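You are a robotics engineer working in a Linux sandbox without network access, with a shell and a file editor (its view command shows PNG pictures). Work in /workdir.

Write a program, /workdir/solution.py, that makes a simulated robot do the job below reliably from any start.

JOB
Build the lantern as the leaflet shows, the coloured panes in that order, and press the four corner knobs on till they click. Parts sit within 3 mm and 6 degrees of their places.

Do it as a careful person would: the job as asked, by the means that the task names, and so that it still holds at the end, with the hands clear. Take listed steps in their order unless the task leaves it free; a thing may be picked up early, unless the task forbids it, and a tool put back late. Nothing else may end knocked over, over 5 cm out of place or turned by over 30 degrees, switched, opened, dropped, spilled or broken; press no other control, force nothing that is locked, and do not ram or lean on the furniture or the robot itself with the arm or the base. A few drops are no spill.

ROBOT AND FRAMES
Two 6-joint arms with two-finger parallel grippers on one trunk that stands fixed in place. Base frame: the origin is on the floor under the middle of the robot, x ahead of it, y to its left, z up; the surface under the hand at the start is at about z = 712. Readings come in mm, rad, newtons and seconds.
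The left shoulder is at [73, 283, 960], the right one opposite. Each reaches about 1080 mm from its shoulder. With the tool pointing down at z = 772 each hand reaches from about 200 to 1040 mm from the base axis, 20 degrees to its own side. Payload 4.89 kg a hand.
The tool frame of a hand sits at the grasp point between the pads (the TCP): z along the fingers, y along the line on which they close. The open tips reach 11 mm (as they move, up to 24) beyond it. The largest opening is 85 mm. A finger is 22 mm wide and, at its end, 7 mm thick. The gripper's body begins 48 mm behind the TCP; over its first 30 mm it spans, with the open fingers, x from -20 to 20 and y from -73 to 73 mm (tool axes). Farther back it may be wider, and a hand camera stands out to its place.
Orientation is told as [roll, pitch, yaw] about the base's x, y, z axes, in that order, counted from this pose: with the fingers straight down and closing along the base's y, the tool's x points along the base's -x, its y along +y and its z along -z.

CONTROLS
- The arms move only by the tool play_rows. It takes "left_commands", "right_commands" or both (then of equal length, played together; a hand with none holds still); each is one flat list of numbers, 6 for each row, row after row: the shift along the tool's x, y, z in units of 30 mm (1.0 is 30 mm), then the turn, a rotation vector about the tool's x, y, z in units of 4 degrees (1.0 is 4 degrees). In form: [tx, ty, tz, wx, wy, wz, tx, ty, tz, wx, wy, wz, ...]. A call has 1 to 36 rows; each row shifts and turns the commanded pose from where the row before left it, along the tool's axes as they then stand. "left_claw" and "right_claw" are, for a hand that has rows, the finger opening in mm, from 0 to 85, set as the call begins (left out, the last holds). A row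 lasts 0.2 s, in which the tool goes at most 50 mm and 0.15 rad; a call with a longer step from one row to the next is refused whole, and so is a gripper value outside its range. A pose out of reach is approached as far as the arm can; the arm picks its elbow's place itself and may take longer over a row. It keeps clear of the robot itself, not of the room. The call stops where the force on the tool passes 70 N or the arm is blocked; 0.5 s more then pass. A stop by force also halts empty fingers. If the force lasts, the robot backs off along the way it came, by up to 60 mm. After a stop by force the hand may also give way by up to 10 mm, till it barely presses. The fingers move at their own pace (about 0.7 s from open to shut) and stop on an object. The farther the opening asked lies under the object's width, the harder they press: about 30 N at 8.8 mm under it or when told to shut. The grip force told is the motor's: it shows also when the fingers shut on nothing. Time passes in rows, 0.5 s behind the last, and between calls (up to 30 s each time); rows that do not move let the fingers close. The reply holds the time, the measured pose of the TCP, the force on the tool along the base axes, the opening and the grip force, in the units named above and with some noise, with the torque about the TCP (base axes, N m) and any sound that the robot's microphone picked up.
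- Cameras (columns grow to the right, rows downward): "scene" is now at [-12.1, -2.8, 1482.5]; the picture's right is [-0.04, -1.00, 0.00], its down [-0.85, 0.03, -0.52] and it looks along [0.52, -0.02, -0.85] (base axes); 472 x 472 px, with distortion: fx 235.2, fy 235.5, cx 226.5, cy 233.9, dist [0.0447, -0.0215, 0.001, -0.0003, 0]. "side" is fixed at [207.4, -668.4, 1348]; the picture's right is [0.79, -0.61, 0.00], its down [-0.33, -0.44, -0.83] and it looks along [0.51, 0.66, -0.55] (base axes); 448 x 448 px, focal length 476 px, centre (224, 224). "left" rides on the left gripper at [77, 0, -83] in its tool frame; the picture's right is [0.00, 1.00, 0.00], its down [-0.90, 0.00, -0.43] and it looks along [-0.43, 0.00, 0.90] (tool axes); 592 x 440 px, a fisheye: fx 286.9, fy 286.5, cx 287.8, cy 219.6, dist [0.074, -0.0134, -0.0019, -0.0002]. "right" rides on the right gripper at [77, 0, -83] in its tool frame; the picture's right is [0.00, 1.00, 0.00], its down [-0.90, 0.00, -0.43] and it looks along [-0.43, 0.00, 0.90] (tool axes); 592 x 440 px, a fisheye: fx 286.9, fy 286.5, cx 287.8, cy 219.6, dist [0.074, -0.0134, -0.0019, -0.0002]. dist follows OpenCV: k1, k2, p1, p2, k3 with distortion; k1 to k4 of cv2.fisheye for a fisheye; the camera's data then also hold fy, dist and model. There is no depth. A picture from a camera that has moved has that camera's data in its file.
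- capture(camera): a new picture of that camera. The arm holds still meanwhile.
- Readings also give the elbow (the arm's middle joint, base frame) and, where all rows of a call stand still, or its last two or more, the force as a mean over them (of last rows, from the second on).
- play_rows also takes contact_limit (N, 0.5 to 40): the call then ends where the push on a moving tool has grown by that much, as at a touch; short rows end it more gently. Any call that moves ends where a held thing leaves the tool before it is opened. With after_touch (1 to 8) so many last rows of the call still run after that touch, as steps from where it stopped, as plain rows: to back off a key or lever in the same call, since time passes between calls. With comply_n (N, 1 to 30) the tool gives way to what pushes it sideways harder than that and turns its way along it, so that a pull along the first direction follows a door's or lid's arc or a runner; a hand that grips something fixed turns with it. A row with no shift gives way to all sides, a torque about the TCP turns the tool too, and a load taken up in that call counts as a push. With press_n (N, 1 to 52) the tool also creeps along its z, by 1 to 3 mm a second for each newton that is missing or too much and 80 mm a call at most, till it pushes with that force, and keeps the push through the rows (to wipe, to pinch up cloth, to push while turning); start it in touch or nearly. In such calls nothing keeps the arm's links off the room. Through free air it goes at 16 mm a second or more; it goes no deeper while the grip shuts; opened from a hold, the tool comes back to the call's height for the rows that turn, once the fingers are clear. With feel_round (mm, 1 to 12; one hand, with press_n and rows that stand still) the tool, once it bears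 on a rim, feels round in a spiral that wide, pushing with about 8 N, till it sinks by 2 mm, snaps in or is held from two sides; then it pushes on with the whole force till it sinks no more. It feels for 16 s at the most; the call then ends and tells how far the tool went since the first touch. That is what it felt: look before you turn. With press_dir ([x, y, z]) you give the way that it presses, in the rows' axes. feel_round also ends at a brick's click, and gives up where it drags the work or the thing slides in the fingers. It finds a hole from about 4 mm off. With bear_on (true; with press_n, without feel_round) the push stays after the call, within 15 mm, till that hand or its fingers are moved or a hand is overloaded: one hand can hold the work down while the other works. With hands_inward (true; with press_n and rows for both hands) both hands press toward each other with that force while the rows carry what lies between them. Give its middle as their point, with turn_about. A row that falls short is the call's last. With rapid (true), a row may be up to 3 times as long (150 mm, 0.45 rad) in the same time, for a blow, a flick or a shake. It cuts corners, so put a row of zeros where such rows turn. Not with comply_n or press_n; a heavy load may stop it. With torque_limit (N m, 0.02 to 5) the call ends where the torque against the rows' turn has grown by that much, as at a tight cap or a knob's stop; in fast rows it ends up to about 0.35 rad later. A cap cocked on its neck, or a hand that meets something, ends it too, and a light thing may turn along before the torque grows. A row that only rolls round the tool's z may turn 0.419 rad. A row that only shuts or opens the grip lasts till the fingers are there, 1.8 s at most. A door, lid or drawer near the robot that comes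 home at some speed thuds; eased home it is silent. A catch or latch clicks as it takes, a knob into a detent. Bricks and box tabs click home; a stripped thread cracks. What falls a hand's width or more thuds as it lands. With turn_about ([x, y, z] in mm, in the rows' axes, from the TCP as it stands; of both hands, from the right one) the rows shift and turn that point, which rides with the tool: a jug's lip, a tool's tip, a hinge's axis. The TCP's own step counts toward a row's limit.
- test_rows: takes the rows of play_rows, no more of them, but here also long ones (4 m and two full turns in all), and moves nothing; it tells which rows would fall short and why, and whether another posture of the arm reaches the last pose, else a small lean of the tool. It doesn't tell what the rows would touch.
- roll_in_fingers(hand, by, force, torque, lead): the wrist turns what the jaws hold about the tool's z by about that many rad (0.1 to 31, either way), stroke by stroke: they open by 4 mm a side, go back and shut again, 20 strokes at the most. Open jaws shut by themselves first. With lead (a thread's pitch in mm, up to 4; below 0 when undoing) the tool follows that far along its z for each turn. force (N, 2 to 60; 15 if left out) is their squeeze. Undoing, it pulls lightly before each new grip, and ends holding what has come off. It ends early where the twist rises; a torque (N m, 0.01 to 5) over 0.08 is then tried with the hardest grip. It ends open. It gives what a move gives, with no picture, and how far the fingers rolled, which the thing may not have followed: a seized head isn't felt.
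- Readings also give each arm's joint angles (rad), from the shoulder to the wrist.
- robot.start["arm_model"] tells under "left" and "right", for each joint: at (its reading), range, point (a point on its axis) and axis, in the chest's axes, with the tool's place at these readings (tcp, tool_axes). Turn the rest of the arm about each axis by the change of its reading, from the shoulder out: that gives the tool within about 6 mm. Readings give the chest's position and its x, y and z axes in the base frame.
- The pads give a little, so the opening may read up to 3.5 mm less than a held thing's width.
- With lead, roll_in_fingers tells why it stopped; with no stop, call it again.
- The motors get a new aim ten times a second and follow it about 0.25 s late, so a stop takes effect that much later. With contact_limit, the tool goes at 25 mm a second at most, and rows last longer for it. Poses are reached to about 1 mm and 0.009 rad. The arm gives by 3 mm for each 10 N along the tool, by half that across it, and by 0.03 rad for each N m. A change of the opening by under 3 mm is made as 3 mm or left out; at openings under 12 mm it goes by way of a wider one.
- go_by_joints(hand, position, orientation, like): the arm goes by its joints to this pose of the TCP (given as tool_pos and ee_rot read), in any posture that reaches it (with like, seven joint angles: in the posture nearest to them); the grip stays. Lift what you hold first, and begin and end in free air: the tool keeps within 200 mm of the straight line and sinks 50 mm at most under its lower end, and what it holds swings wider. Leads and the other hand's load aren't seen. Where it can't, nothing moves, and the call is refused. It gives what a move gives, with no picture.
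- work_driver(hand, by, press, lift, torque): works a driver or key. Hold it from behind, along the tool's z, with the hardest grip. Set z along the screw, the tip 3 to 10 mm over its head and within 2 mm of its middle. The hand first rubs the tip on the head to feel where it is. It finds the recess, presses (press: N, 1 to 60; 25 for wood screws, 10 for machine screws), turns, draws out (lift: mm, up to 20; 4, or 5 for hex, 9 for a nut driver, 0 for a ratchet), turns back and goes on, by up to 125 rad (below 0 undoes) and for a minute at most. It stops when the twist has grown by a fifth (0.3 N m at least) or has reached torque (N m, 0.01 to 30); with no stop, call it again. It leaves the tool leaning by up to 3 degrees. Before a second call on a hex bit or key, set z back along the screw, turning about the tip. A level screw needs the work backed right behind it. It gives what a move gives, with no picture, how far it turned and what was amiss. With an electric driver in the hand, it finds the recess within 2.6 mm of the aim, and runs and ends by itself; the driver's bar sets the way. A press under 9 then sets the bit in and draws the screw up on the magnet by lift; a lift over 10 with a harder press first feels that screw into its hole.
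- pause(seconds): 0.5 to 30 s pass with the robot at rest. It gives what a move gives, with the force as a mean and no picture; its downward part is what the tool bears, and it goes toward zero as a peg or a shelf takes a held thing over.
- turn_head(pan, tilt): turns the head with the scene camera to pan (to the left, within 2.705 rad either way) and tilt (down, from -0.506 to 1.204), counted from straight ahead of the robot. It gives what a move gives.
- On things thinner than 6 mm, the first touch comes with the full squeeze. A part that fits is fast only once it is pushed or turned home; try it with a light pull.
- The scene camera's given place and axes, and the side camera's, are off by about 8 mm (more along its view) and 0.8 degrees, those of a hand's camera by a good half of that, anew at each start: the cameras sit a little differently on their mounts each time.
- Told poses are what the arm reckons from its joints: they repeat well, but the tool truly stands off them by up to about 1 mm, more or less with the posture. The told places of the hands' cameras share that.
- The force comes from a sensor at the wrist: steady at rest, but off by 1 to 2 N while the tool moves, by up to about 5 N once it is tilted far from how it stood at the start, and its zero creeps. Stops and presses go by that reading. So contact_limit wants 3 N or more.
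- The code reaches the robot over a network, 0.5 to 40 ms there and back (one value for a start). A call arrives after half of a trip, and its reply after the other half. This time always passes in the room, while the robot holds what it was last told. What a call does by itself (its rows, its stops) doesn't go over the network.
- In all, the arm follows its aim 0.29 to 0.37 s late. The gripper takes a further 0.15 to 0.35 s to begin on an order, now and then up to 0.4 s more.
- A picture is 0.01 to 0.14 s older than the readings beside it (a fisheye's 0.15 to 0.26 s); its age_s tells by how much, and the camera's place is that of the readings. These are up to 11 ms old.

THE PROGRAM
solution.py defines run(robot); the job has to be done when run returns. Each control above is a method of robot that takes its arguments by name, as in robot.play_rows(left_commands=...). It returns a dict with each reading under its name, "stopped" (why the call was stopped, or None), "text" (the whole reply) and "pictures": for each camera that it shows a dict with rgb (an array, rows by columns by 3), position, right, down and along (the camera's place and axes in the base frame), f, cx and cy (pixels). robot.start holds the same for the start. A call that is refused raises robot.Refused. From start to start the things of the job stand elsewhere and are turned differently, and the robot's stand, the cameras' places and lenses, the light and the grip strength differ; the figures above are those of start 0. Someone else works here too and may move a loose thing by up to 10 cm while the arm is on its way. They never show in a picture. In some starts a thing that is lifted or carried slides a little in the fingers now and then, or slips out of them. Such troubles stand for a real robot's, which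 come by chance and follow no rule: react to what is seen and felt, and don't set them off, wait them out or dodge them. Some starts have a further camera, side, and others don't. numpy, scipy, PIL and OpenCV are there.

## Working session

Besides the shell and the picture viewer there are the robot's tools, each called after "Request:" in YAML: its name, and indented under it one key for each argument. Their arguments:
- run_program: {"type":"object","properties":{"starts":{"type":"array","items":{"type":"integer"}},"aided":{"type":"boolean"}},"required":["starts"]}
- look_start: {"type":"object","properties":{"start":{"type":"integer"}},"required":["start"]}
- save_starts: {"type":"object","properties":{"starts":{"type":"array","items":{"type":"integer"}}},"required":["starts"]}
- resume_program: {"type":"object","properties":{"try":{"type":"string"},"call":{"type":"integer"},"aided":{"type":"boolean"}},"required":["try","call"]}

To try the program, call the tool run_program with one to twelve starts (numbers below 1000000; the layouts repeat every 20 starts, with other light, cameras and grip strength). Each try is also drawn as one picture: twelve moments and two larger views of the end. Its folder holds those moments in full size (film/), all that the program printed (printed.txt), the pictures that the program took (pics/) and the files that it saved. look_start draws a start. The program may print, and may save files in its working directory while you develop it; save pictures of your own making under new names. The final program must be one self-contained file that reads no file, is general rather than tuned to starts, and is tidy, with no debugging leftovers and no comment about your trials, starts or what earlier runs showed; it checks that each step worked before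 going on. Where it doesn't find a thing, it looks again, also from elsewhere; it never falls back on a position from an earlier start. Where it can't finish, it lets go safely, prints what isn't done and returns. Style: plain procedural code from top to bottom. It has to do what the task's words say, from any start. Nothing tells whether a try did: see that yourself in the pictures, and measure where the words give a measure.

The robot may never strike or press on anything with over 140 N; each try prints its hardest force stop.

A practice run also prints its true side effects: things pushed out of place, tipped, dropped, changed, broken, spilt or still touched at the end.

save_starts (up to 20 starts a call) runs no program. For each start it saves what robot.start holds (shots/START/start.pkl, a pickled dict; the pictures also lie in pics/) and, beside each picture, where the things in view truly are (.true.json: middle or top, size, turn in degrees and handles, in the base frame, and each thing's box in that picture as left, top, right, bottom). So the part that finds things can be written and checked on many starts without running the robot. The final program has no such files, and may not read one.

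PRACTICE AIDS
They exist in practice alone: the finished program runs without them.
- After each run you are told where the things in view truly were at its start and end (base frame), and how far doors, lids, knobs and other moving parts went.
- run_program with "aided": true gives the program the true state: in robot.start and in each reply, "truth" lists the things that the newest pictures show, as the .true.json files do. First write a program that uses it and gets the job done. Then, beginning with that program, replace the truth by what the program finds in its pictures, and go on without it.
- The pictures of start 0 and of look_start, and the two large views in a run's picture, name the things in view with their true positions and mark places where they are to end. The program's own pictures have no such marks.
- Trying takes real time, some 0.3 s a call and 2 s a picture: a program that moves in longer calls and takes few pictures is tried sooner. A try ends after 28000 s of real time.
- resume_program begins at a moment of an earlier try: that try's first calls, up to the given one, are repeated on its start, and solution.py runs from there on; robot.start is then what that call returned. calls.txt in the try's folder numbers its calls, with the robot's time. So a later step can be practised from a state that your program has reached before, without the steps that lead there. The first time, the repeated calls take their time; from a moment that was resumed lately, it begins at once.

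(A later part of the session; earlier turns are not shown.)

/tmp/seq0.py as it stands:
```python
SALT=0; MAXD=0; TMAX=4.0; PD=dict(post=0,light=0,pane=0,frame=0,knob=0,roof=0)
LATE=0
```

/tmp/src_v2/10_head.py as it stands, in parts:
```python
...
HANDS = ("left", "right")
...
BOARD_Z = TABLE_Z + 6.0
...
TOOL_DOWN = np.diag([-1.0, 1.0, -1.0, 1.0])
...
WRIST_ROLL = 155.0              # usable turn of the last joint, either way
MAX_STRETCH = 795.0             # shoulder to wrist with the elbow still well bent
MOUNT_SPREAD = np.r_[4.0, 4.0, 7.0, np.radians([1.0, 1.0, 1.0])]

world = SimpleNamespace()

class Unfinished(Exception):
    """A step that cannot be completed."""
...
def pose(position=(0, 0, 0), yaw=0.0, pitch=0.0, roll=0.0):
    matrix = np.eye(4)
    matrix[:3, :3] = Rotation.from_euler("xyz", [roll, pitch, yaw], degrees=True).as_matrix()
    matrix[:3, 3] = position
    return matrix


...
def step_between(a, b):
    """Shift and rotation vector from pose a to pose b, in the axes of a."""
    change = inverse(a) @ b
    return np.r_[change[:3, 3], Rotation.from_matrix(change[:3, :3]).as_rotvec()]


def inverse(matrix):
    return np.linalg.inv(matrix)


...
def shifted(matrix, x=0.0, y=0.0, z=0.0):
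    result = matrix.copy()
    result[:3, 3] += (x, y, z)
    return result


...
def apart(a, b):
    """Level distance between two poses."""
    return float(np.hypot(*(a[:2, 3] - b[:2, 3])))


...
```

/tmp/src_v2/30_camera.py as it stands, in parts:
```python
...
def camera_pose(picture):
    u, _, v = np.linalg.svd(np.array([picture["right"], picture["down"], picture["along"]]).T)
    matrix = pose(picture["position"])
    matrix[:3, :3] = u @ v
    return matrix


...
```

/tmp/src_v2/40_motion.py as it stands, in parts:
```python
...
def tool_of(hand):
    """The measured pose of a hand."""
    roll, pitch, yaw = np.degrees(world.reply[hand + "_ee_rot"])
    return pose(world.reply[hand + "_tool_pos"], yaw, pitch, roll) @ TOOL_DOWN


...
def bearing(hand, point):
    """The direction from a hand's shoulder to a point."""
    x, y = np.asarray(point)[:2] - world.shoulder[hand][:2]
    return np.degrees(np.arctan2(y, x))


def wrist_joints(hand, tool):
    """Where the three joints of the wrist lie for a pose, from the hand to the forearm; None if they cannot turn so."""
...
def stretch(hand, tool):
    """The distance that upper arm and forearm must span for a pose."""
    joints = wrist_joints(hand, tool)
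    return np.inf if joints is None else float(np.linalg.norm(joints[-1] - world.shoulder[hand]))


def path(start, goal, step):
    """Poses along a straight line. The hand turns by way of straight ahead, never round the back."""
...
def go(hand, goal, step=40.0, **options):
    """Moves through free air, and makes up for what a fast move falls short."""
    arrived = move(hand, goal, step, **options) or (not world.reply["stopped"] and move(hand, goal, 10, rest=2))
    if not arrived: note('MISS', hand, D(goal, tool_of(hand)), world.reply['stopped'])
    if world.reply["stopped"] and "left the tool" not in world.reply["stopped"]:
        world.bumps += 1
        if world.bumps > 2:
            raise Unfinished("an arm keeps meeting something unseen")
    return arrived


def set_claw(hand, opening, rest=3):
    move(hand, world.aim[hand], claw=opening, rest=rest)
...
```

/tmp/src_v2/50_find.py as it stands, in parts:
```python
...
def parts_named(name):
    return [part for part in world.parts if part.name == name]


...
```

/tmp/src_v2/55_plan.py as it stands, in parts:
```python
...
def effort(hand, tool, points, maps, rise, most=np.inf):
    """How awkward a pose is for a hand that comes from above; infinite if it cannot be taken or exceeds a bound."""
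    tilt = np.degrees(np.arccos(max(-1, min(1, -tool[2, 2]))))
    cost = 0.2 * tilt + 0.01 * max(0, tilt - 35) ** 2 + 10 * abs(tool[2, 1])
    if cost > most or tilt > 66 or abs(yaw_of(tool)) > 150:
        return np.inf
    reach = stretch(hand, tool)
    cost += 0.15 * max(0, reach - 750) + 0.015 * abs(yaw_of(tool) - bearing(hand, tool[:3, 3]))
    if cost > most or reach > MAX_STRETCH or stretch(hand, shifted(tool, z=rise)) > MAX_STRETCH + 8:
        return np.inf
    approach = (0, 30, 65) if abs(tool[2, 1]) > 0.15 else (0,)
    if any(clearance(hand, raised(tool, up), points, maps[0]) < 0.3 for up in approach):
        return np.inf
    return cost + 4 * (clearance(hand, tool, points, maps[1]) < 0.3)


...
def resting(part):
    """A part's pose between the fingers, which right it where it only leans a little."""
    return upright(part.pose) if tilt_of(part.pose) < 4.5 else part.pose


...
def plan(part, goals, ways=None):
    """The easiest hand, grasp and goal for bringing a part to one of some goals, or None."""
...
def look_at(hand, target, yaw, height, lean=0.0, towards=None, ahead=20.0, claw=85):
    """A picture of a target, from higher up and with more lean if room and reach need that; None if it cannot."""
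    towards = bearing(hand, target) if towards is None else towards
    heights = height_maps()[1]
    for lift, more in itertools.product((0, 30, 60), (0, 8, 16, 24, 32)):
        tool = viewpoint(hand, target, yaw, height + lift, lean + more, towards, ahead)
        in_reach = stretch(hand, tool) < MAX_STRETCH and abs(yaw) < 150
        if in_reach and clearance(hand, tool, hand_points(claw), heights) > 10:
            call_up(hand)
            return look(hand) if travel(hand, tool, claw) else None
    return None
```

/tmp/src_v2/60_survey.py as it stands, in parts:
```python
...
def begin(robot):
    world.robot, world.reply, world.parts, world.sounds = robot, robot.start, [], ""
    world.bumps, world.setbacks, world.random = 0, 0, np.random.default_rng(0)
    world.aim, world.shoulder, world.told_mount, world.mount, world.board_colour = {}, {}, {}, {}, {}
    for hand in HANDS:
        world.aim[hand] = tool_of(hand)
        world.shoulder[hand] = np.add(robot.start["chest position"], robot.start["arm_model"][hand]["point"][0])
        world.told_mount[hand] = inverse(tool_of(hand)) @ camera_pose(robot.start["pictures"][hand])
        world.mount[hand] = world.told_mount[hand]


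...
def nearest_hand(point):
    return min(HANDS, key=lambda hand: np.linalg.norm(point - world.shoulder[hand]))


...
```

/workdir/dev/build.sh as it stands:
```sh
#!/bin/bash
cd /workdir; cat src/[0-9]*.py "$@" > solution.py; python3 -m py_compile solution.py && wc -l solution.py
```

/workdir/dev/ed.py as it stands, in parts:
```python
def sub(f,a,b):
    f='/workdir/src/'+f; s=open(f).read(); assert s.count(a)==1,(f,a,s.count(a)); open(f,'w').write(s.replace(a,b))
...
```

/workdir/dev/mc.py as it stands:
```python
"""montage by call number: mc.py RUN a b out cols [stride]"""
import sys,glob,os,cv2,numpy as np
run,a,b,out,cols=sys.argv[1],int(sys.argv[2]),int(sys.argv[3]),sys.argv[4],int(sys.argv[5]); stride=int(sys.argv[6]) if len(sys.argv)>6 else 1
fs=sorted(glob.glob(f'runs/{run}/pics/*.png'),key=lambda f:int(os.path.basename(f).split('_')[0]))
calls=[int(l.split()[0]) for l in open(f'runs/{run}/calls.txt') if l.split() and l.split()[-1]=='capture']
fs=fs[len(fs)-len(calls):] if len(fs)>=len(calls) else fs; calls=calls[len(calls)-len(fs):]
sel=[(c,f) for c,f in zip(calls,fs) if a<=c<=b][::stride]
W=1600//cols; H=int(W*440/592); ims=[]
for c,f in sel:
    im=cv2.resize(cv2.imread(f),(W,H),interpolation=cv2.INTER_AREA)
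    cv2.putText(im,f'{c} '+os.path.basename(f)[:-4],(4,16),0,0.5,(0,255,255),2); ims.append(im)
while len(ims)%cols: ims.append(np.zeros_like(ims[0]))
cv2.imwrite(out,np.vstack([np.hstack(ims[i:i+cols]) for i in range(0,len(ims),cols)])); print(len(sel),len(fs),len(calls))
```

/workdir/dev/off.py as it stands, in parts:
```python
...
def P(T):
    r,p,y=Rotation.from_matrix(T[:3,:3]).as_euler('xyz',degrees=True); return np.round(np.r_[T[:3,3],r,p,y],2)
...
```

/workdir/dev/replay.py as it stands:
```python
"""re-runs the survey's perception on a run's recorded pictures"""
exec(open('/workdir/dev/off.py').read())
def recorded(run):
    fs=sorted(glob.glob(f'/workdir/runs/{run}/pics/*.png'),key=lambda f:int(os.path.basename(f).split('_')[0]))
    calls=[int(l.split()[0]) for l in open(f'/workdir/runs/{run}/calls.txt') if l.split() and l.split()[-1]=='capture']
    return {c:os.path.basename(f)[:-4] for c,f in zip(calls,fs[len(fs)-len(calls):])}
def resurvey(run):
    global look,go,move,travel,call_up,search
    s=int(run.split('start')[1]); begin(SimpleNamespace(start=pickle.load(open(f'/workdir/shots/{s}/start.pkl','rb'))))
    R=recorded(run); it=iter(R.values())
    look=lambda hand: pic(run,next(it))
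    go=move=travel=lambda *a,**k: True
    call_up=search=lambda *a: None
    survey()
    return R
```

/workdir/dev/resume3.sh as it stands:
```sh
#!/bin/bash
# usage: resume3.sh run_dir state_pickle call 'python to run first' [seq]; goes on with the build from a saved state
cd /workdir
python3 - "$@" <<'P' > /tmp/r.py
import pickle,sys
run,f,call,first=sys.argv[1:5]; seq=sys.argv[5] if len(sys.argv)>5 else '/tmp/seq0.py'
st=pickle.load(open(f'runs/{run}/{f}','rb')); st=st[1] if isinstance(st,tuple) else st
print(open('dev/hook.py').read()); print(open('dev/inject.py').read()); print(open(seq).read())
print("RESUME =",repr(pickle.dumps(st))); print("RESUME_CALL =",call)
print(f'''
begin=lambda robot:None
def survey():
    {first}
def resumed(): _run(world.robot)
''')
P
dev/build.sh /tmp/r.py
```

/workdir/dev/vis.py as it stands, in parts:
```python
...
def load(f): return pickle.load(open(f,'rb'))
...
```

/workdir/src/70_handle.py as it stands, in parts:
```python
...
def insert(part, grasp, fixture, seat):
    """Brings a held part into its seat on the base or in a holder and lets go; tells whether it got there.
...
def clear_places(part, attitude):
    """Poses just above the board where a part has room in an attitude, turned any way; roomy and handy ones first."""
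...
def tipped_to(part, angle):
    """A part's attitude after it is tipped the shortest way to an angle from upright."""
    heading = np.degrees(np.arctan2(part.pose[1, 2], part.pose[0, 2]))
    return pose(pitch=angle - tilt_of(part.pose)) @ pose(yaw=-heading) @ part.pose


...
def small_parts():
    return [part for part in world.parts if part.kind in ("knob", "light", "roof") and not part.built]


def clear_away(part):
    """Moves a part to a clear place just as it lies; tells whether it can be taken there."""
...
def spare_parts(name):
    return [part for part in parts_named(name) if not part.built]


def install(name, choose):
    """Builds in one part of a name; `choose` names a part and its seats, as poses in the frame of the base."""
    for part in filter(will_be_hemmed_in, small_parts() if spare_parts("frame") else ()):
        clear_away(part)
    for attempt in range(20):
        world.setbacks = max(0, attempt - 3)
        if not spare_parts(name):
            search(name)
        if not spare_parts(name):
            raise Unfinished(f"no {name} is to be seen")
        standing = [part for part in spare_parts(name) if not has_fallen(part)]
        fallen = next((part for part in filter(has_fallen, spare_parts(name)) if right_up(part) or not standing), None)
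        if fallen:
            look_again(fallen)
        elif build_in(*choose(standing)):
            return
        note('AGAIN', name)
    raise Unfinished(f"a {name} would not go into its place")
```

View /workdir/view/m120a.png

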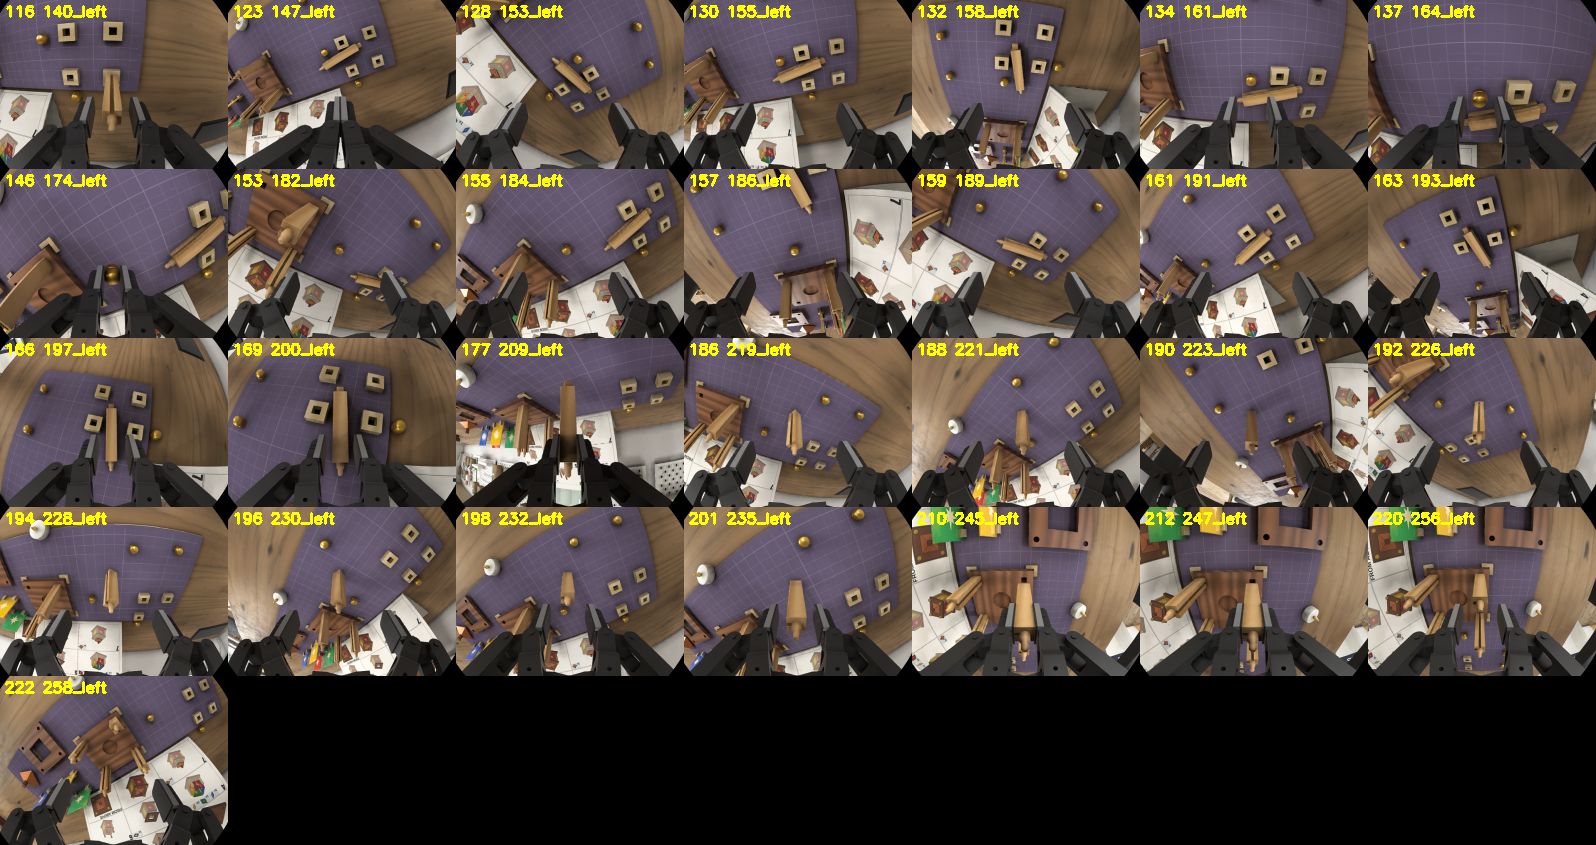

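View /workdir/view/m120b.png

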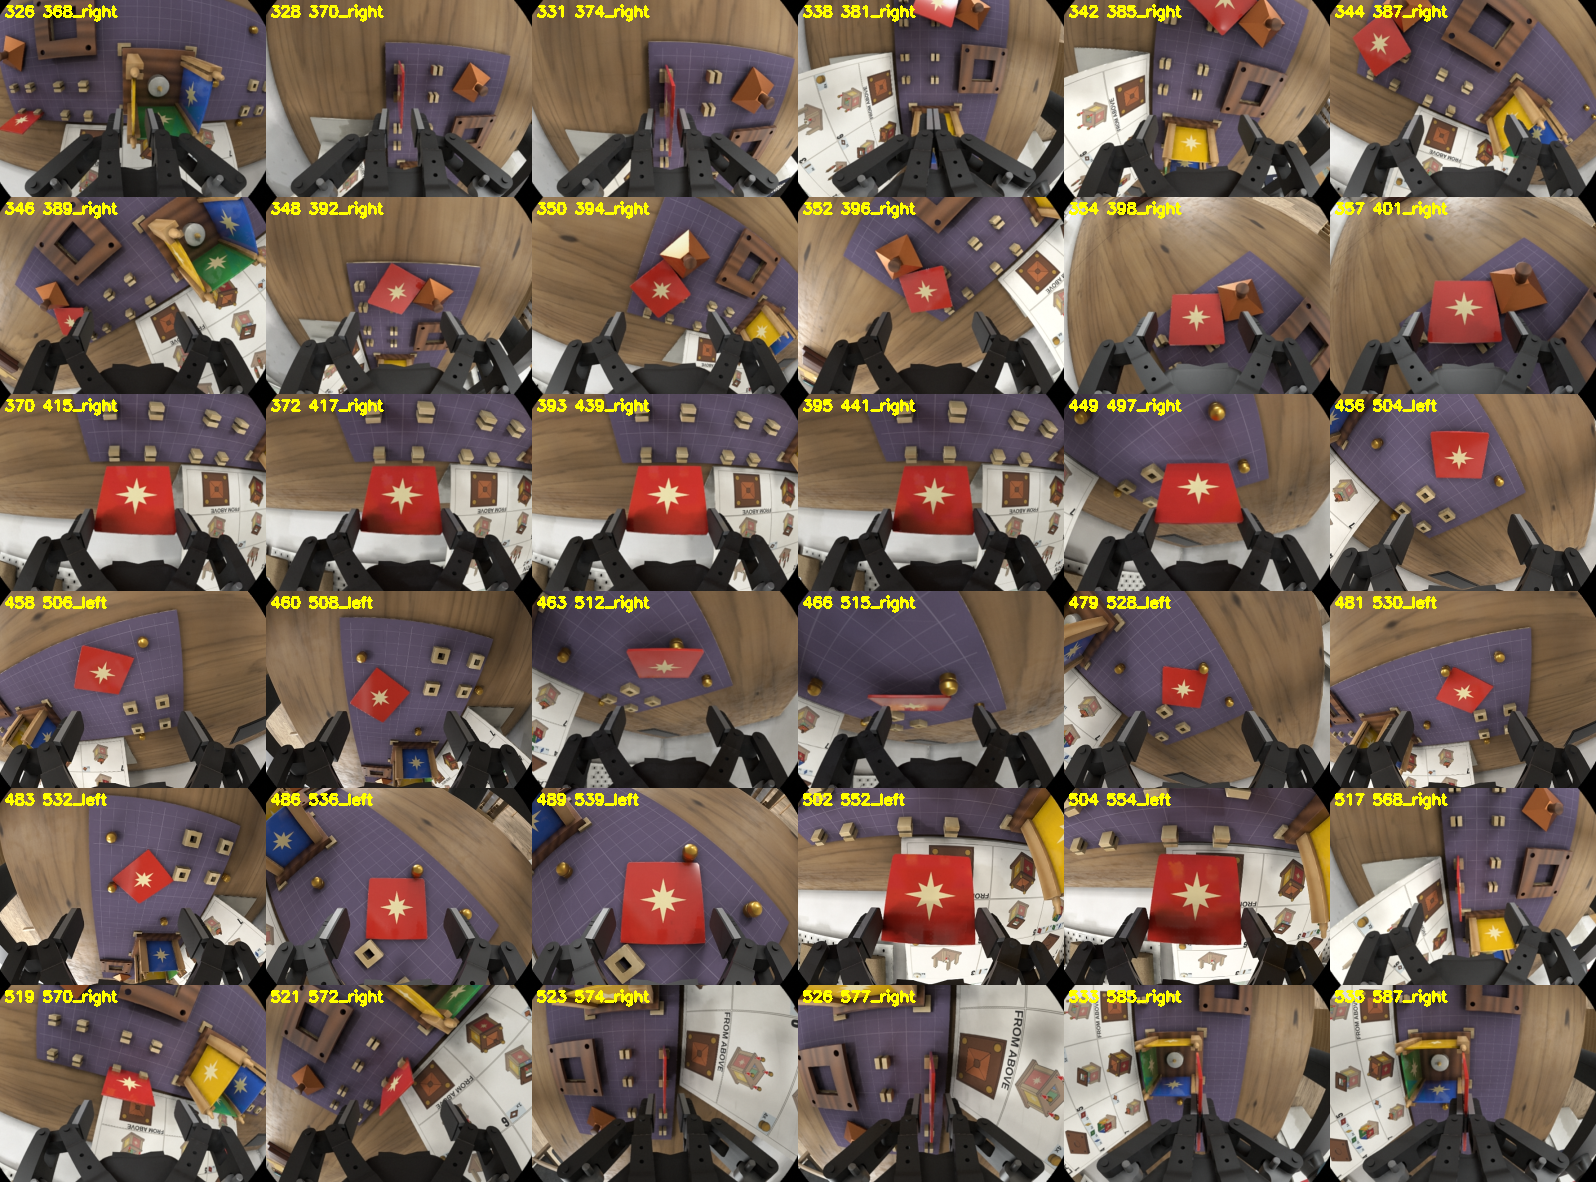

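```bash
cd /workdir && cp -r src /tmp/src_v3 && grep -n "stretch(\|world.bumps\|world.setbacks" src/*.py && python3 - <<'P'
import sys; sys.path.insert(0,'dev')
from ed import *
sub('10_head.py','''MAX_STRETCH = 795.0             # shoulder to wrist with the elbow still well bent
''','''MAX_STRETCH = 795.0             # shoulder to wrist with the elbow still well bent
SHOULDER_ROOM = 285.0           # the wrist stays this far from the shoulder's upright axis
TRUNK_ROOM = 210.0              # and this far ahead of the trunk's
''')
sub('40_motion.py','''    """The distance that upper arm and forearm must span for a pose."""
    joints = wrist_joints(hand, tool)
    return np.inf if joints is None else float(np.linalg.norm(joints[-1] - world.shoulder[hand]))
''','''    """The distance that upper arm and forearm must span for a pose; infinite if the wrist would meet the robot."""
    joints, shoulder = wrist_joints(hand, tool), world.shoulder[hand]
    if joints is None or np.hypot(*(joints[0] - shoulder)[:2]) < SHOULDER_ROOM or joints[:, 0].min() < TRUNK_ROOM:
        return np.inf
    return float(np.linalg.norm(joints[-1] - shoulder))


def keeps_falling_short(hand, tool):
    """Whether an arm has more than once failed to reach much the same pose."""
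    return sum(apart(tool, missed) < 60 and np.linalg.norm(step_between(tool, missed)[3:]) < np.radians(15)
               for other, missed in world.misses if other == hand) > 1
''')
sub('40_motion.py','''            raise Unfinished("an arm keeps meeting something unseen")
    return arrived
''','''            raise Unfinished("an arm keeps meeting something unseen")
    if not arrived and not world.reply["stopped"]:
        world.misses.append((hand, goal))
    return arrived
''')
sub('55_plan.py','''    if cost > most or reach > MAX_STRETCH or stretch(hand, shifted(tool, z=rise)) > MAX_STRETCH + 8:
        return np.inf
''','''    if cost > most or reach > MAX_STRETCH or stretch(hand, shifted(tool, z=rise)) > MAX_STRETCH + 8:
        return np.inf
    if keeps_falling_short(hand, tool):
        return np.inf
''')
sub('55_plan.py','''    """A picture of a target, from higher up and with more lean if room and reach need that; None if it cannot."""''','''    """A picture of a target, from higher up and with another lean if room and reach need that; None if it cannot."""''')
sub('55_plan.py','''itertools.product((0, 30, 60), (0, 8, 16, 24, 32)):''','''itertools.product((0, 30, 60), (0, 8, 16, 24, 32, -8, -16, -24)):''')
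sub('60_survey.py','''    world.bumps, world.setbacks, world.random = 0, 0, np.random.default_rng(0)''','''    world.bumps, world.setbacks, world.misses, world.random = 0, 0, [], np.random.default_rng(0)''')
sub('70_handle.py','''    for part in filter(will_be_hemmed_in, small_parts() if spare_parts("frame") else ()):
        clear_away(part)
''','''    world.misses = []
    for part in filter(will_be_hemmed_in, small_parts() if spare_parts("frame") else ()):
        clear_away(part)
''')
P
grep -n "misses" src/*.py
```

```text
src/40_motion.py:36:def stretch(hand, tool):
src/40_motion.py:82:        world.bumps += 1
src/40_motion.py:83:        if world.bumps > 2:
src/55_plan.py:88:    reach = stretch(hand, tool)
src/55_plan.py:90:    if cost > most or reach > MAX_STRETCH or stretch(hand, shifted(tool, z=rise)) > MAX_STRETCH + 8:
src/55_plan.py:141:    maps, place, ways, whims = height_maps(part), resting(part), [], np.random.default_rng(world.setbacks)
src/55_plan.py:145:            whim = whims.uniform(0, 2 * world.setbacks)
src/55_plan.py:213:        in_reach = stretch(hand, tool) < MAX_STRETCH and abs(yaw) < 150
src/60_survey.py:8:    world.bumps, world.setbacks, world.random = 0, 0, np.random.default_rng(0)
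src/70_handle.py:533:    hand, tool = min(stances, key=lambda stance: max(MAX_STRETCH, stretch(stance[0], shifted(stance[1], z=25))))
src/70_handle.py:552:    return part.kind == "knob" and world.setbacks < 6 and abs(width_of(grasp.hand) - grasp.grip.width + 0.4) > 0.8
src/70_handle.py:561:            if world.setbacks and not (relayed or part.holder or part.kind == "post"):
src/70_handle.py:584:        world.setbacks = max(0, attempt - 3)
src/80_steps.py:90:    world.bumps = 0
src/40_motion.py:47:               for other, missed in world.misses if other == hand) > 1
src/40_motion.py:94:        world.misses.append((hand, goal))
src/60_survey.py:8:    world.bumps, world.setbacks, world.misses, world.random = 0, 0, [], np.random.default_rng(0)
src/70_handle.py:581:    world.misses = []
```

```bash
cd /workdir && cat > dev/o29.py <<'P'
exec(open('/workdir/dev/replay.py').read())
begin(SimpleNamespace(start=pickle.load(open('/workdir/shots/124/start.pkl','rb'))))
vars(world).update(pickle.load(open('/tmp/st124.pkl','rb')))
n=0; bad=Counter()
for d in sorted(glob.glob('runs/034_*')+glob.glob('runs/046_*')+glob.glob('runs/049_*')):
    for f in glob.glob(d+'/pics/*.json'):
        h=os.path.basename(f)[:-5].split('_')[1]
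        if h not in HANDS: continue
        T=camera_pose(json.load(open(f)))@inverse(world.told_mount[h]); n+=1
        if stretch(h,T)==np.inf: bad[d[5:]]+=1
print(n,bad)
call_up=lambda h:None; travel=lambda *a,**k:True; look=lambda h:1
print('views for inspect')
for x in (280,320,360,400,440):
    row=[]
    for y in range(-550,551,100):
        spot=np.array([x,y,725.]); hand=nearest_hand(spot)
        row.append(min(sum(bool(look_at(hand,spot,yaw,BOARD_Z+127,8,yaw,24)) for yaw in bearing(hand,spot)+j+np.array([70,0,-70])) for j in (-20,0,20)))
    print(x,row)
post=parts_named('post')[-1]
t=time.time(); goals=clear_places(post,tipped_to(post,0)); g=plan(post,goals); print(g and (g.hand,g.cost,P(resting(post)@g.tool@TOOL_DOWN),P(goals[g.goal]@g.tool@TOOL_DOWN)),time.time()-t)
P
python3 dev/o29.py
```

```text
2494 Counter({'049_start124': 1})
views for inspect
280 [0, 1, 1, 2, 2, 3, 3, 2, 2, 1, 1, 0]
320 [1, 1, 2, 3, 3, 3, 3, 3, 3, 2, 2, 1]
360 [3, 3, 3, 3, 3, 3, 3, 3, 3, 3, 3, 3]
400 [3, 3, 3, 3, 3, 3, 3, 3, 3, 3, 3, 3]
440 [3, 3, 3, 3, 3, 3, 3, 3, 3, 3, 3, 3]
('right', np.float64(11.885595527719284), array([374.75, 290.44, 740.03,  -6.77,  44.8 , 125.88]), array([439.87, 135.05, 819.77,  -0.  , -48.69,  55.19])) 1.298893928527832
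```

```bash
cd /workdir && cat > /tmp/seq124.py <<'P'
SALT=0; MAXD=0; TMAX=4.0; PD=dict(post=0,light=0,pane=0,frame=0,knob=0,roof=0); LATE=0
def prepare():
    world.misses=[]
    for h in HANDS: world.aim[h]=tool_of(h)
P
dev/resume3.sh 049_start124 state_233.pkl 233 'prepare()' /tmp/seq124.py
```

```text
2275 solution.py
```

Request:
resume_program:
  try: "049_start124"
  call: 233
  aided: false

```text
start 124: the program ran to its end; ended at 1519 s after 562 calls; force stops 0; side effects: none; picture: runs/053_start124/film.png
truly, at the start (base frame, mm): grooved lantern post middle [675.0, 280.0, 778.0], turned -90.0 degrees; grooved lantern post middle [675.0, 210.0, 778.0], turned -90.0 degrees; grooved lantern post middle [600.0, 280.0, 778.0], turned 0.0 degrees; grooved lantern post middle [600.0, 210.0, 778.0], turned 0.0 degrees; red resin pane middle [679.0, -355.0, 763.0], turned -90.0 degrees; yellow resin pane middle [609.0, -220.0, 763.0], turned -90.0 degrees; green resin pane middle [679.0, -220.0, 763.0], turned -90.0 degrees; blue resin pane middle [609.0, -355.0, 763.0], turned -90.0 degrees; battery tea light middle [437.0, 12.0, 736.0], turned 96.0 degrees; lantern top frame middle [490.0, -220.0, 730.0], turned -90.0 degrees; copper lantern roof middle [443.0, -100.0, 744.0], turned 93.0 degrees; corner knob middle [413.0, 327.0, 722.0], turned 60.0 degrees; corner knob middle [597.0, 325.0, 728.0], turned 45.0 degrees; corner knob middle [718.0, 219.0, 722.0], turned 96.0 degrees; corner knob middle [549.0, 203.0, 728.0], turned 112.0 degrees; lantern base middle [605.0, -50.0, 726.0], turned -90.0 degrees
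truly, at the end (base frame, mm): grooved lantern post middle [652.0, -96.0, 782.0], turned -89.0 degrees; grooved lantern post middle [557.0, -3.0, 782.0], turned 91.0 degrees; grooved lantern post middle [651.0, -2.0, 782.0], turned 1.0 degrees; grooved lantern post middle [558.0, -97.0, 782.0], turned -179.0 degrees; red resin pane middle [557.0, -50.0, 779.0], turned -89.0 degrees; yellow resin pane middle [604.0, -96.0, 779.0], turned 1.0 degrees; green resin pane middle [651.0, -49.0, 779.0], turned -89.0 degrees; blue resin pane middle [603.0, -3.0, 779.0], turned -179.0 degrees; battery tea light middle [605.0, -48.0, 747.0], turned 50.0 degrees; lantern top frame middle [605.0, -49.0, 831.0], turned 1.0 degrees; copper lantern roof middle [605.0, -49.0, 854.0], turned 90.0 degrees; corner knob middle [651.0, -2.0, 845.0], turned 47.0 degrees; corner knob middle [652.0, -96.0, 845.0], turned 64.0 degrees; corner knob middle [557.0, -97.0, 845.0], turned 49.0 degrees; corner knob middle [557.0, -3.0, 845.0], turned 99.0 degrees
The lantern is built.
```

```bash
cd /workdir && cp dev/final_v3.py solution.py; python3 dev/sum.py 053; grep -vE "probe|held|lantern|loose|seated|press|stands|check|gripped" runs/053_start124/log.txt | cut -c1-190 | head -70
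```

```text
124: !!235: right : row 23 (row 23: the arm would meet the ot !!236: right : row 1 (row 1: the arm would meet the othe again@243 !!245: right : row 23 (row 23: the arm would meet the ot !!246: right : row 1 (row 1: the arm would meet the othe again@253 !!255: right : row 19 (row 19: the arm would meet the ot !!256: right : row 1 (row 1: the arm would meet the othe again@263 !!265: right : row 19 (row 19: the arm would meet the ot !!266: right : row 1 (row 1: the arm would meet the othe again@273 again@303 poR1(c0.31) poR1 poL5 liR1 blR1 grR1 yeL1 reR1 frL1 knL1 * knL1(h0.38) * knL1 * knL1 * again@760 roR1 DONE 783 t 1493.7 cpu 162
[233] MARK survey t 469.8 cpu 0
[233] take post right 11.9 [374.7 290.4 740.   -6.8  44.8 125.9] -> [439.9 135.1 819.8  -0.  -48.7  55.2]
[235]   !! None {'right hand out of reach, approached as far as the arm can': 'row 23 (row 23: the arm would meet the other arm; short by 16.0 mm and 0.052 rad)'}
[236]   !! None {'right hand out of reach, approached as far as the arm can': 'row 1 (row 1: the arm would meet the other arm; short by 10.0 mm and 0.035 rad)'}
[236] MISS right [39.25 25.2  17.01 -5.95 -2.19  5.65] None
[243]   stray post [402.4 261.7] [55.86 16.16] 0.73 [ 430.9  226.6  726.7 -129.9   84.4    0.5] 93.59
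[243] found post 0.73 [ 430.9  226.6  726.7 -129.9   84.4    0.5]
[243]    tilt 93.59
[243] AGAIN post
[243] take post right 11.9 [375.1 290.3 739.3  -6.1  44.8 126.3] -> [440.  135.  819.8   0.  -48.6  55.7]
[245]   !! None {'right hand out of reach, approached as far as the arm can': 'row 23 (row 23: the arm would meet the other arm; short by 16.0 mm and 0.052 rad)'}
[246]   !! None {'right hand out of reach, approached as far as the arm can': 'row 1 (row 1: the arm would meet the other arm; short by 7.0 mm and 0.017 rad)'}
[246] MISS right [38.04 26.54 16.37 -5.56 -2.27  5.67] None
[253]   stray post [403.4 263.2] [55.16 16.75] 0.71 [430.3 227.2 726.9 -93.7  -3.7  40.6] 93.65
[253] found post 0.71 [430.3 227.2 726.9 -93.7  -3.7  40.6]
[253]    tilt 93.65
[253] AGAIN post
[253] take post right 12.9 [374.5 291.1 739.4   5.2 -44.9 -53.1] -> [ 518.4 -376.3  819.8    0.    48.7   -3.7]
[255]   !! None {'right hand out of reach, approached as far as the arm can': 'row 19 (row 19: the arm would meet the other arm; short by 8.0 mm and 0.017 rad)'}
[256]   !! None {'right hand out of reach, approached as far as the arm can': 'row 1 (row 1: the arm would meet the other arm; short by 9.0 mm and 0.017 rad)'}
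[256] MISS right [-63.55 -47.27  31.84  -3.33   5.14  -4.23] None
[263]   stray post [400.6 262.7] [56.22 16.78] 0.66 [ 430.9  226.8  727.1 -128.    84.3    2.6] 93.49
[263] found post 0.66 [ 430.9  226.8  727.1 -128.    84.3    2.6]
[263]    tilt 93.49
[263] AGAIN post
[263] take post right 12.6 [374.9 290.4 739.8   6.3 -44.8 -53.8] -> [ 518.4 -376.6  819.8    0.    48.5   -4.5]
[265]   !! None {'right hand out of reach, approached as far as the arm can': 'row 19 (row 19: the arm would meet the other arm; short by 6.0 mm and 0.017 rad)'}
[266]   !! None {'right hand out of reach, approached as far as the arm can': 'row 1 (row 1: the arm would meet the other arm; short by 9.0 mm and 0.017 rad)'}
[266] MISS right [-63.62 -43.86  31.74  -2.87   4.72  -3.79] None
[273]   stray post [400.6 263.9] [58.54 17.16] 0.69 [ 430.5  227.2  726.8 -126.9   84.1    3.6] 93.56
[273] found post 0.69 [ 430.5  227.2  726.8 -126.9   84.1    3.6]
[273]    tilt 93.56
[273] AGAIN post
[273] take post right 14.9 [416.8 241.  744.2  -6.2  39.8 126.7] -> [439.5 134.5 754.3  -0.  -53.6  55.3]
[293]   down [ 0.03  0.57 -6.22] [1.7  1.05 0.11] 0.09
[303]   stray post [453.8 149.6] [10.84 10.84] 0.75 [450.3 149.8 728.8  -0.1  -0.1 -32.8] 0.13
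[303] found post 0.75 [450.3 149.8 728.8  -0.1  -0.1 -32.8]
[303]    tilt 0.13
[303] AGAIN post
[309] grooves [ 0.6  -0.13  0.    0.  ]
[309] grooves [ 0.    0.   -0.13 -0.26]
[309] grooves [ 0.    0.6  -0.13  0.  ]
[309] grooves [ 0.    0.   -0.13 -0.26]
[309] take post right 0.6 [450.  149.9 809.6   0.    0.   55.1] -> [557.1 -97.8 814.6   0.2  -0.  -89.9]
[329]   half [ 0.5   0.19 -2.08]
[337] MARK post t 748.9 cpu 73
[337] take post left 1.6 [676.  209.7 810.2   0.    0.   89.8] -> [558.   -1.6 814.    0.1  -0.1 -89.9]
[362]   half [ 0.44 -1.   -1.64]
[366]   half [-0.22  0.33 -1.34]
[370]   half [-0.69  0.66 -1.25]
[375] MARK post t 808.5 cpu 75
[377] take light right 0.0 [437.3  11.7 747.7   0.    0.   47.7] -> [605.  -49.6 758.2  -0.    0.    0.5]
[403] MARK light t 851.9 cpu 79
[406] take blue pane right 1.3 [ 611.1 -355.4  796.7    0.     0.    90.1] -> [604.8  -1.4 811.8  -0.1  -0.    0.6]
[430] MARK blue t 897.1 cpu 83
[430] take green pane right 1.1 [ 681.  -220.2  796.9    0.     0.    90. ] -> [653.2 -49.2 810.8  -0.   -0.1  90.5]
[456] MARK green t 939.1 cpu 85
[456] take yellow pane left 0.6 [ 610.7 -220.6  796.9    0.     0.   -90. ] -> [605.1 -95.9 811.1   0.2  -0.2   0.8]
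[483] MARK yellow t 988.2 cpu 88
[483] take red pane right 1.3 [ 681.2 -355.5  796.8    0.     0.    90.4] -> [557.2 -49.4 812.2  -0.2   0.2  91. ]
[510] MARK red t 1035.7 cpu 90
[510] take frame left 0.5 [ 534.5 -220.6  743.8    0.     0.   -89.9] -> [605.   -4.9 843.2   0.2   0.1   0.8]
[538] MARK frame t 1082.6 cpu 93
[538] take knob left 6.7 [717.2 219.5 740.8   0.  -12.    0.6] -> [557.3 -96.6 863.1  -0.1 -11.9 -44.2]
[552] MISS left [-0.03  0.14 -0.09 -1.3  -0.07 -0.82] None
[568]   !! None {'heard': 'snap'}
[569] MARK knob t 1132.8 cpu 98
[569] take knob left 0.8 [597.  325.  744.8   0.    0.  -60.9] -> [653.4 -95.3 861.6  -0.   -0.  -43.8]
[598]   !! None {'heard': 'snap'}
[599] MARK knob t 1182.6 cpu 105
```

```bash
cd /workdir && awk -F'[][]' '$2>=655' runs/053_start124/log.txt | cut -c1-200 | grep -vE "press|lantern" | head -50; python3 dev/mc.py 053_start124 0 1000 /tmp/x.png 6 50; tail -3 runs/053_start124/calls.txt
```

```text
[655]   !! None {'heard': 'snap'}
[656] MARK knob t 1278.6 cpu 118
[656] take roof right 0.1 [ 443.5 -100.1  773.6    0.     0.    32.8] -> [604.3 -49.  883.8  -0.3   0.1  30.7]
[659]  loose roof [0.87, 0.79] [443.8 -99.9 724.3   0.3  -1.1   3. ] 1.14
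[662]  loose roof [0.84, 0.76] [ 443.7 -100.   724.6    0.4   -1.2    2.9] 1.27
[666]  gripped 19.6 30.0 [1.14 0.58 0.15] -0.57 -0.72
[670]  held roof 0.12 [0.05, 0.12] [-0.57 -0.   -0.72  0.    0.    0.  ]
[672]  held roof 0.14 [0.1, 0.14] [-0.57 -0.   -0.72  0.    0.    0.  ]
[676]   probe [-1 -1] [ 0.67  0.57 16.24] [1.6 0.9 0.3] [ 0.07 -0.    0.22]
[679]   probe [ 0 -1] [ 0.57 -0.73 16.84] [0.8 0.  0.4] [ 0.07 -0.    0.22]
[681]   probe [0 0] [-0.33 -0.23 16.74] [0.9 0.1 0.8] [ 0.07 -0.    0.22]
[684]   probe [-1  0] [-1.13 -1.03 17.64] [1.2 0.6 0.7] [ 0.07 -0.    0.22]
[687]   probe [1 2] [ 0.42  1.18 16.94] [0.8 1.  0.1] [-0.03 -0.06  0.22]
[692]  held roof 0.12 [0.02, 0.12] [-0.57 -0.   -0.72  0.    0.    0.  ]
[694]  held roof 0.12 [0.07, 0.12] [-0.57 -0.   -0.72  0.    0.    0.  ]
[698]   probe [-1 -1] [-0.05 -0.4  16.44] [2.6 1.  1.3] [ 0.07 -0.29  0.2 ]
[701]   probe [2 1] [ 1.95  0.5  15.04] [1.3 0.7 0.7] [ 0.07 -0.29  0.2 ]
[704]   probe [-1 -1] [ 0.49 -1.03 15.94] [3.  0.4 1.4] [ 0.03 -0.44  0.2 ]
[707]   probe [0 1] [ 0.65  0.3  16.04] [1.9 0.4 0.4] [ 0.07 -0.29  0.2 ]
[710]   probe [-1 -1] [-0.53 -0.45 16.94] [1.3 0.4 0.6] [ 0.01 -0.19  0.2 ]
[713]   probe [1 1] [ 0.57  0.65 16.24] [1.6 0.4 0.9] [ 0.01 -0.19  0.2 ]
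[716]   probe [-1 -1] [-0.35 -0.8  16.84] [2.  1.  0.4] [ 0.07 -0.29  0.2 ]
[718]   probe [0 0] [-0.51 -0.43 16.64] [2.9 0.3 1.6] [ 0.03 -0.44  0.2 ]
[721]   probe [-1  0] [-1.45 -0.8  18.04] [1.9 0.2 0.9] [ 0.07 -0.29  0.2 ]
[724]   probe [2 2] [ 0.17  1.05 16.44] [1.7 0.6 0.9] [ 0.01 -0.19  0.2 ]
[727]   probe [-2 -2] [-1.25 -0.6  17.64] [1.6 0.3 1.2] [ 0.07 -0.29  0.2 ]
[730]   probe [5 2] [ 3.07  1.25 14.54] [1.2 0.4 1.1] [ 0.01 -0.19  0.2 ]
[733]   probe [-5 -3] [-1.5  -1.41 17.64] [2.2 1.3 1.5] [ 0.17 -0.23  0.2 ]
[736]   probe [1 3] [-0.25  1.6  16.74] [1.6 0.9 0.6] [ 0.07 -0.29  0.2 ]
[739]   probe [3 0] [ 2.57  1.35 14.34] [1.7 1.2 1.3] [ 0.01 -0.19  0.2 ]
[742]   probe [-4 -2] [-1.21 -0.47 17.44] [2.6 1.2 0.9] [ 0.1  -0.34  0.2 ]
[750]  held roof 0.12 [0.12, 0.03] [-0.57 -0.   -0.72  0.    0.    0.  ]
[752]   down [ 1.69  1.66 -3.88] [1.3 0.1 0.9] 0.92
[760]   stray roof [ 529.6 -113.2] [22.84  4.3 ] 0.02 [ 528.8 -106.4  876.9 -119.8    0.3   65.3] 119.79
[760]   stray roof [552.1 -51.4] [38.  8.] 0.24 [569.7 -44.9 720.  -15.6 -15.  -91.6] 21.47
[760]   stray roof [ 373.4 -152.7] [33.36 32.18] 0.67 [ 372.4 -153.9  718.7    0.4    0.1   11.8] 0.42
[760] found roof 0.67 [ 372.4 -153.9  718.7    0.4    0.1   11.8]
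[760]    tilt 0.42
[760] AGAIN roof
[760] take roof right 0.0 [ 372.4 -153.9  768.1    0.     0.    41.8] -> [605.1 -49.6 883.9   0.1   0.2  30.8]
[762]  loose roof [0.84, 0.76] [ 372.9 -153.7  718.4    0.4   -0.6   11.7] 0.77
[765]  loose roof [0.83, 0.75] [ 372.8 -153.8  718.7    0.6   -1.    11.7] 1.12
[769]  gripped 19.6 30.1 [0.36 0.73 0.12] -0.13 0.06
[774]  held roof 0.74 [0.74, 0.67] [0.06 0.09 0.71 0.89 0.11 0.3 ]
[776]  held roof 0.73 [0.73, 0.65] [0.14 0.08 0.63 0.82 0.06 0.22]
[779]   probe [0 0] [ 0.53  1.27 -5.05] [0.2 0.8 0.2] [ 0.29 -0.68  0.14]
[780]  seated [0.43 1.47 0.25] [0.3 1.1 0.8]
[783]  check roof 0.72 [ 0.36  0.87  1.29  0.59 -0.81 -0.15]
[783] MARK roof t 1493.7 cpu 162
[793] final [('base', [0.52, 0.51]), ('fram', [0.69, 0.76]), ('blue', []), ('gree', []), ('yell', []), ('red ', []), ('post', [0.73]), ('post', [0.79, 0.65]), ('post', [0.77]), ('ligh', []), ('knob', 
3 102 102
793 1514.2 s capture
794 1518.0 s play_rows
795 1519.3 s play_rows
```

```bash
cd /workdir && python3 dev/mc.py 053_start124 657 784 view/m124d.png 4 1
```

```text
15 102 102
```

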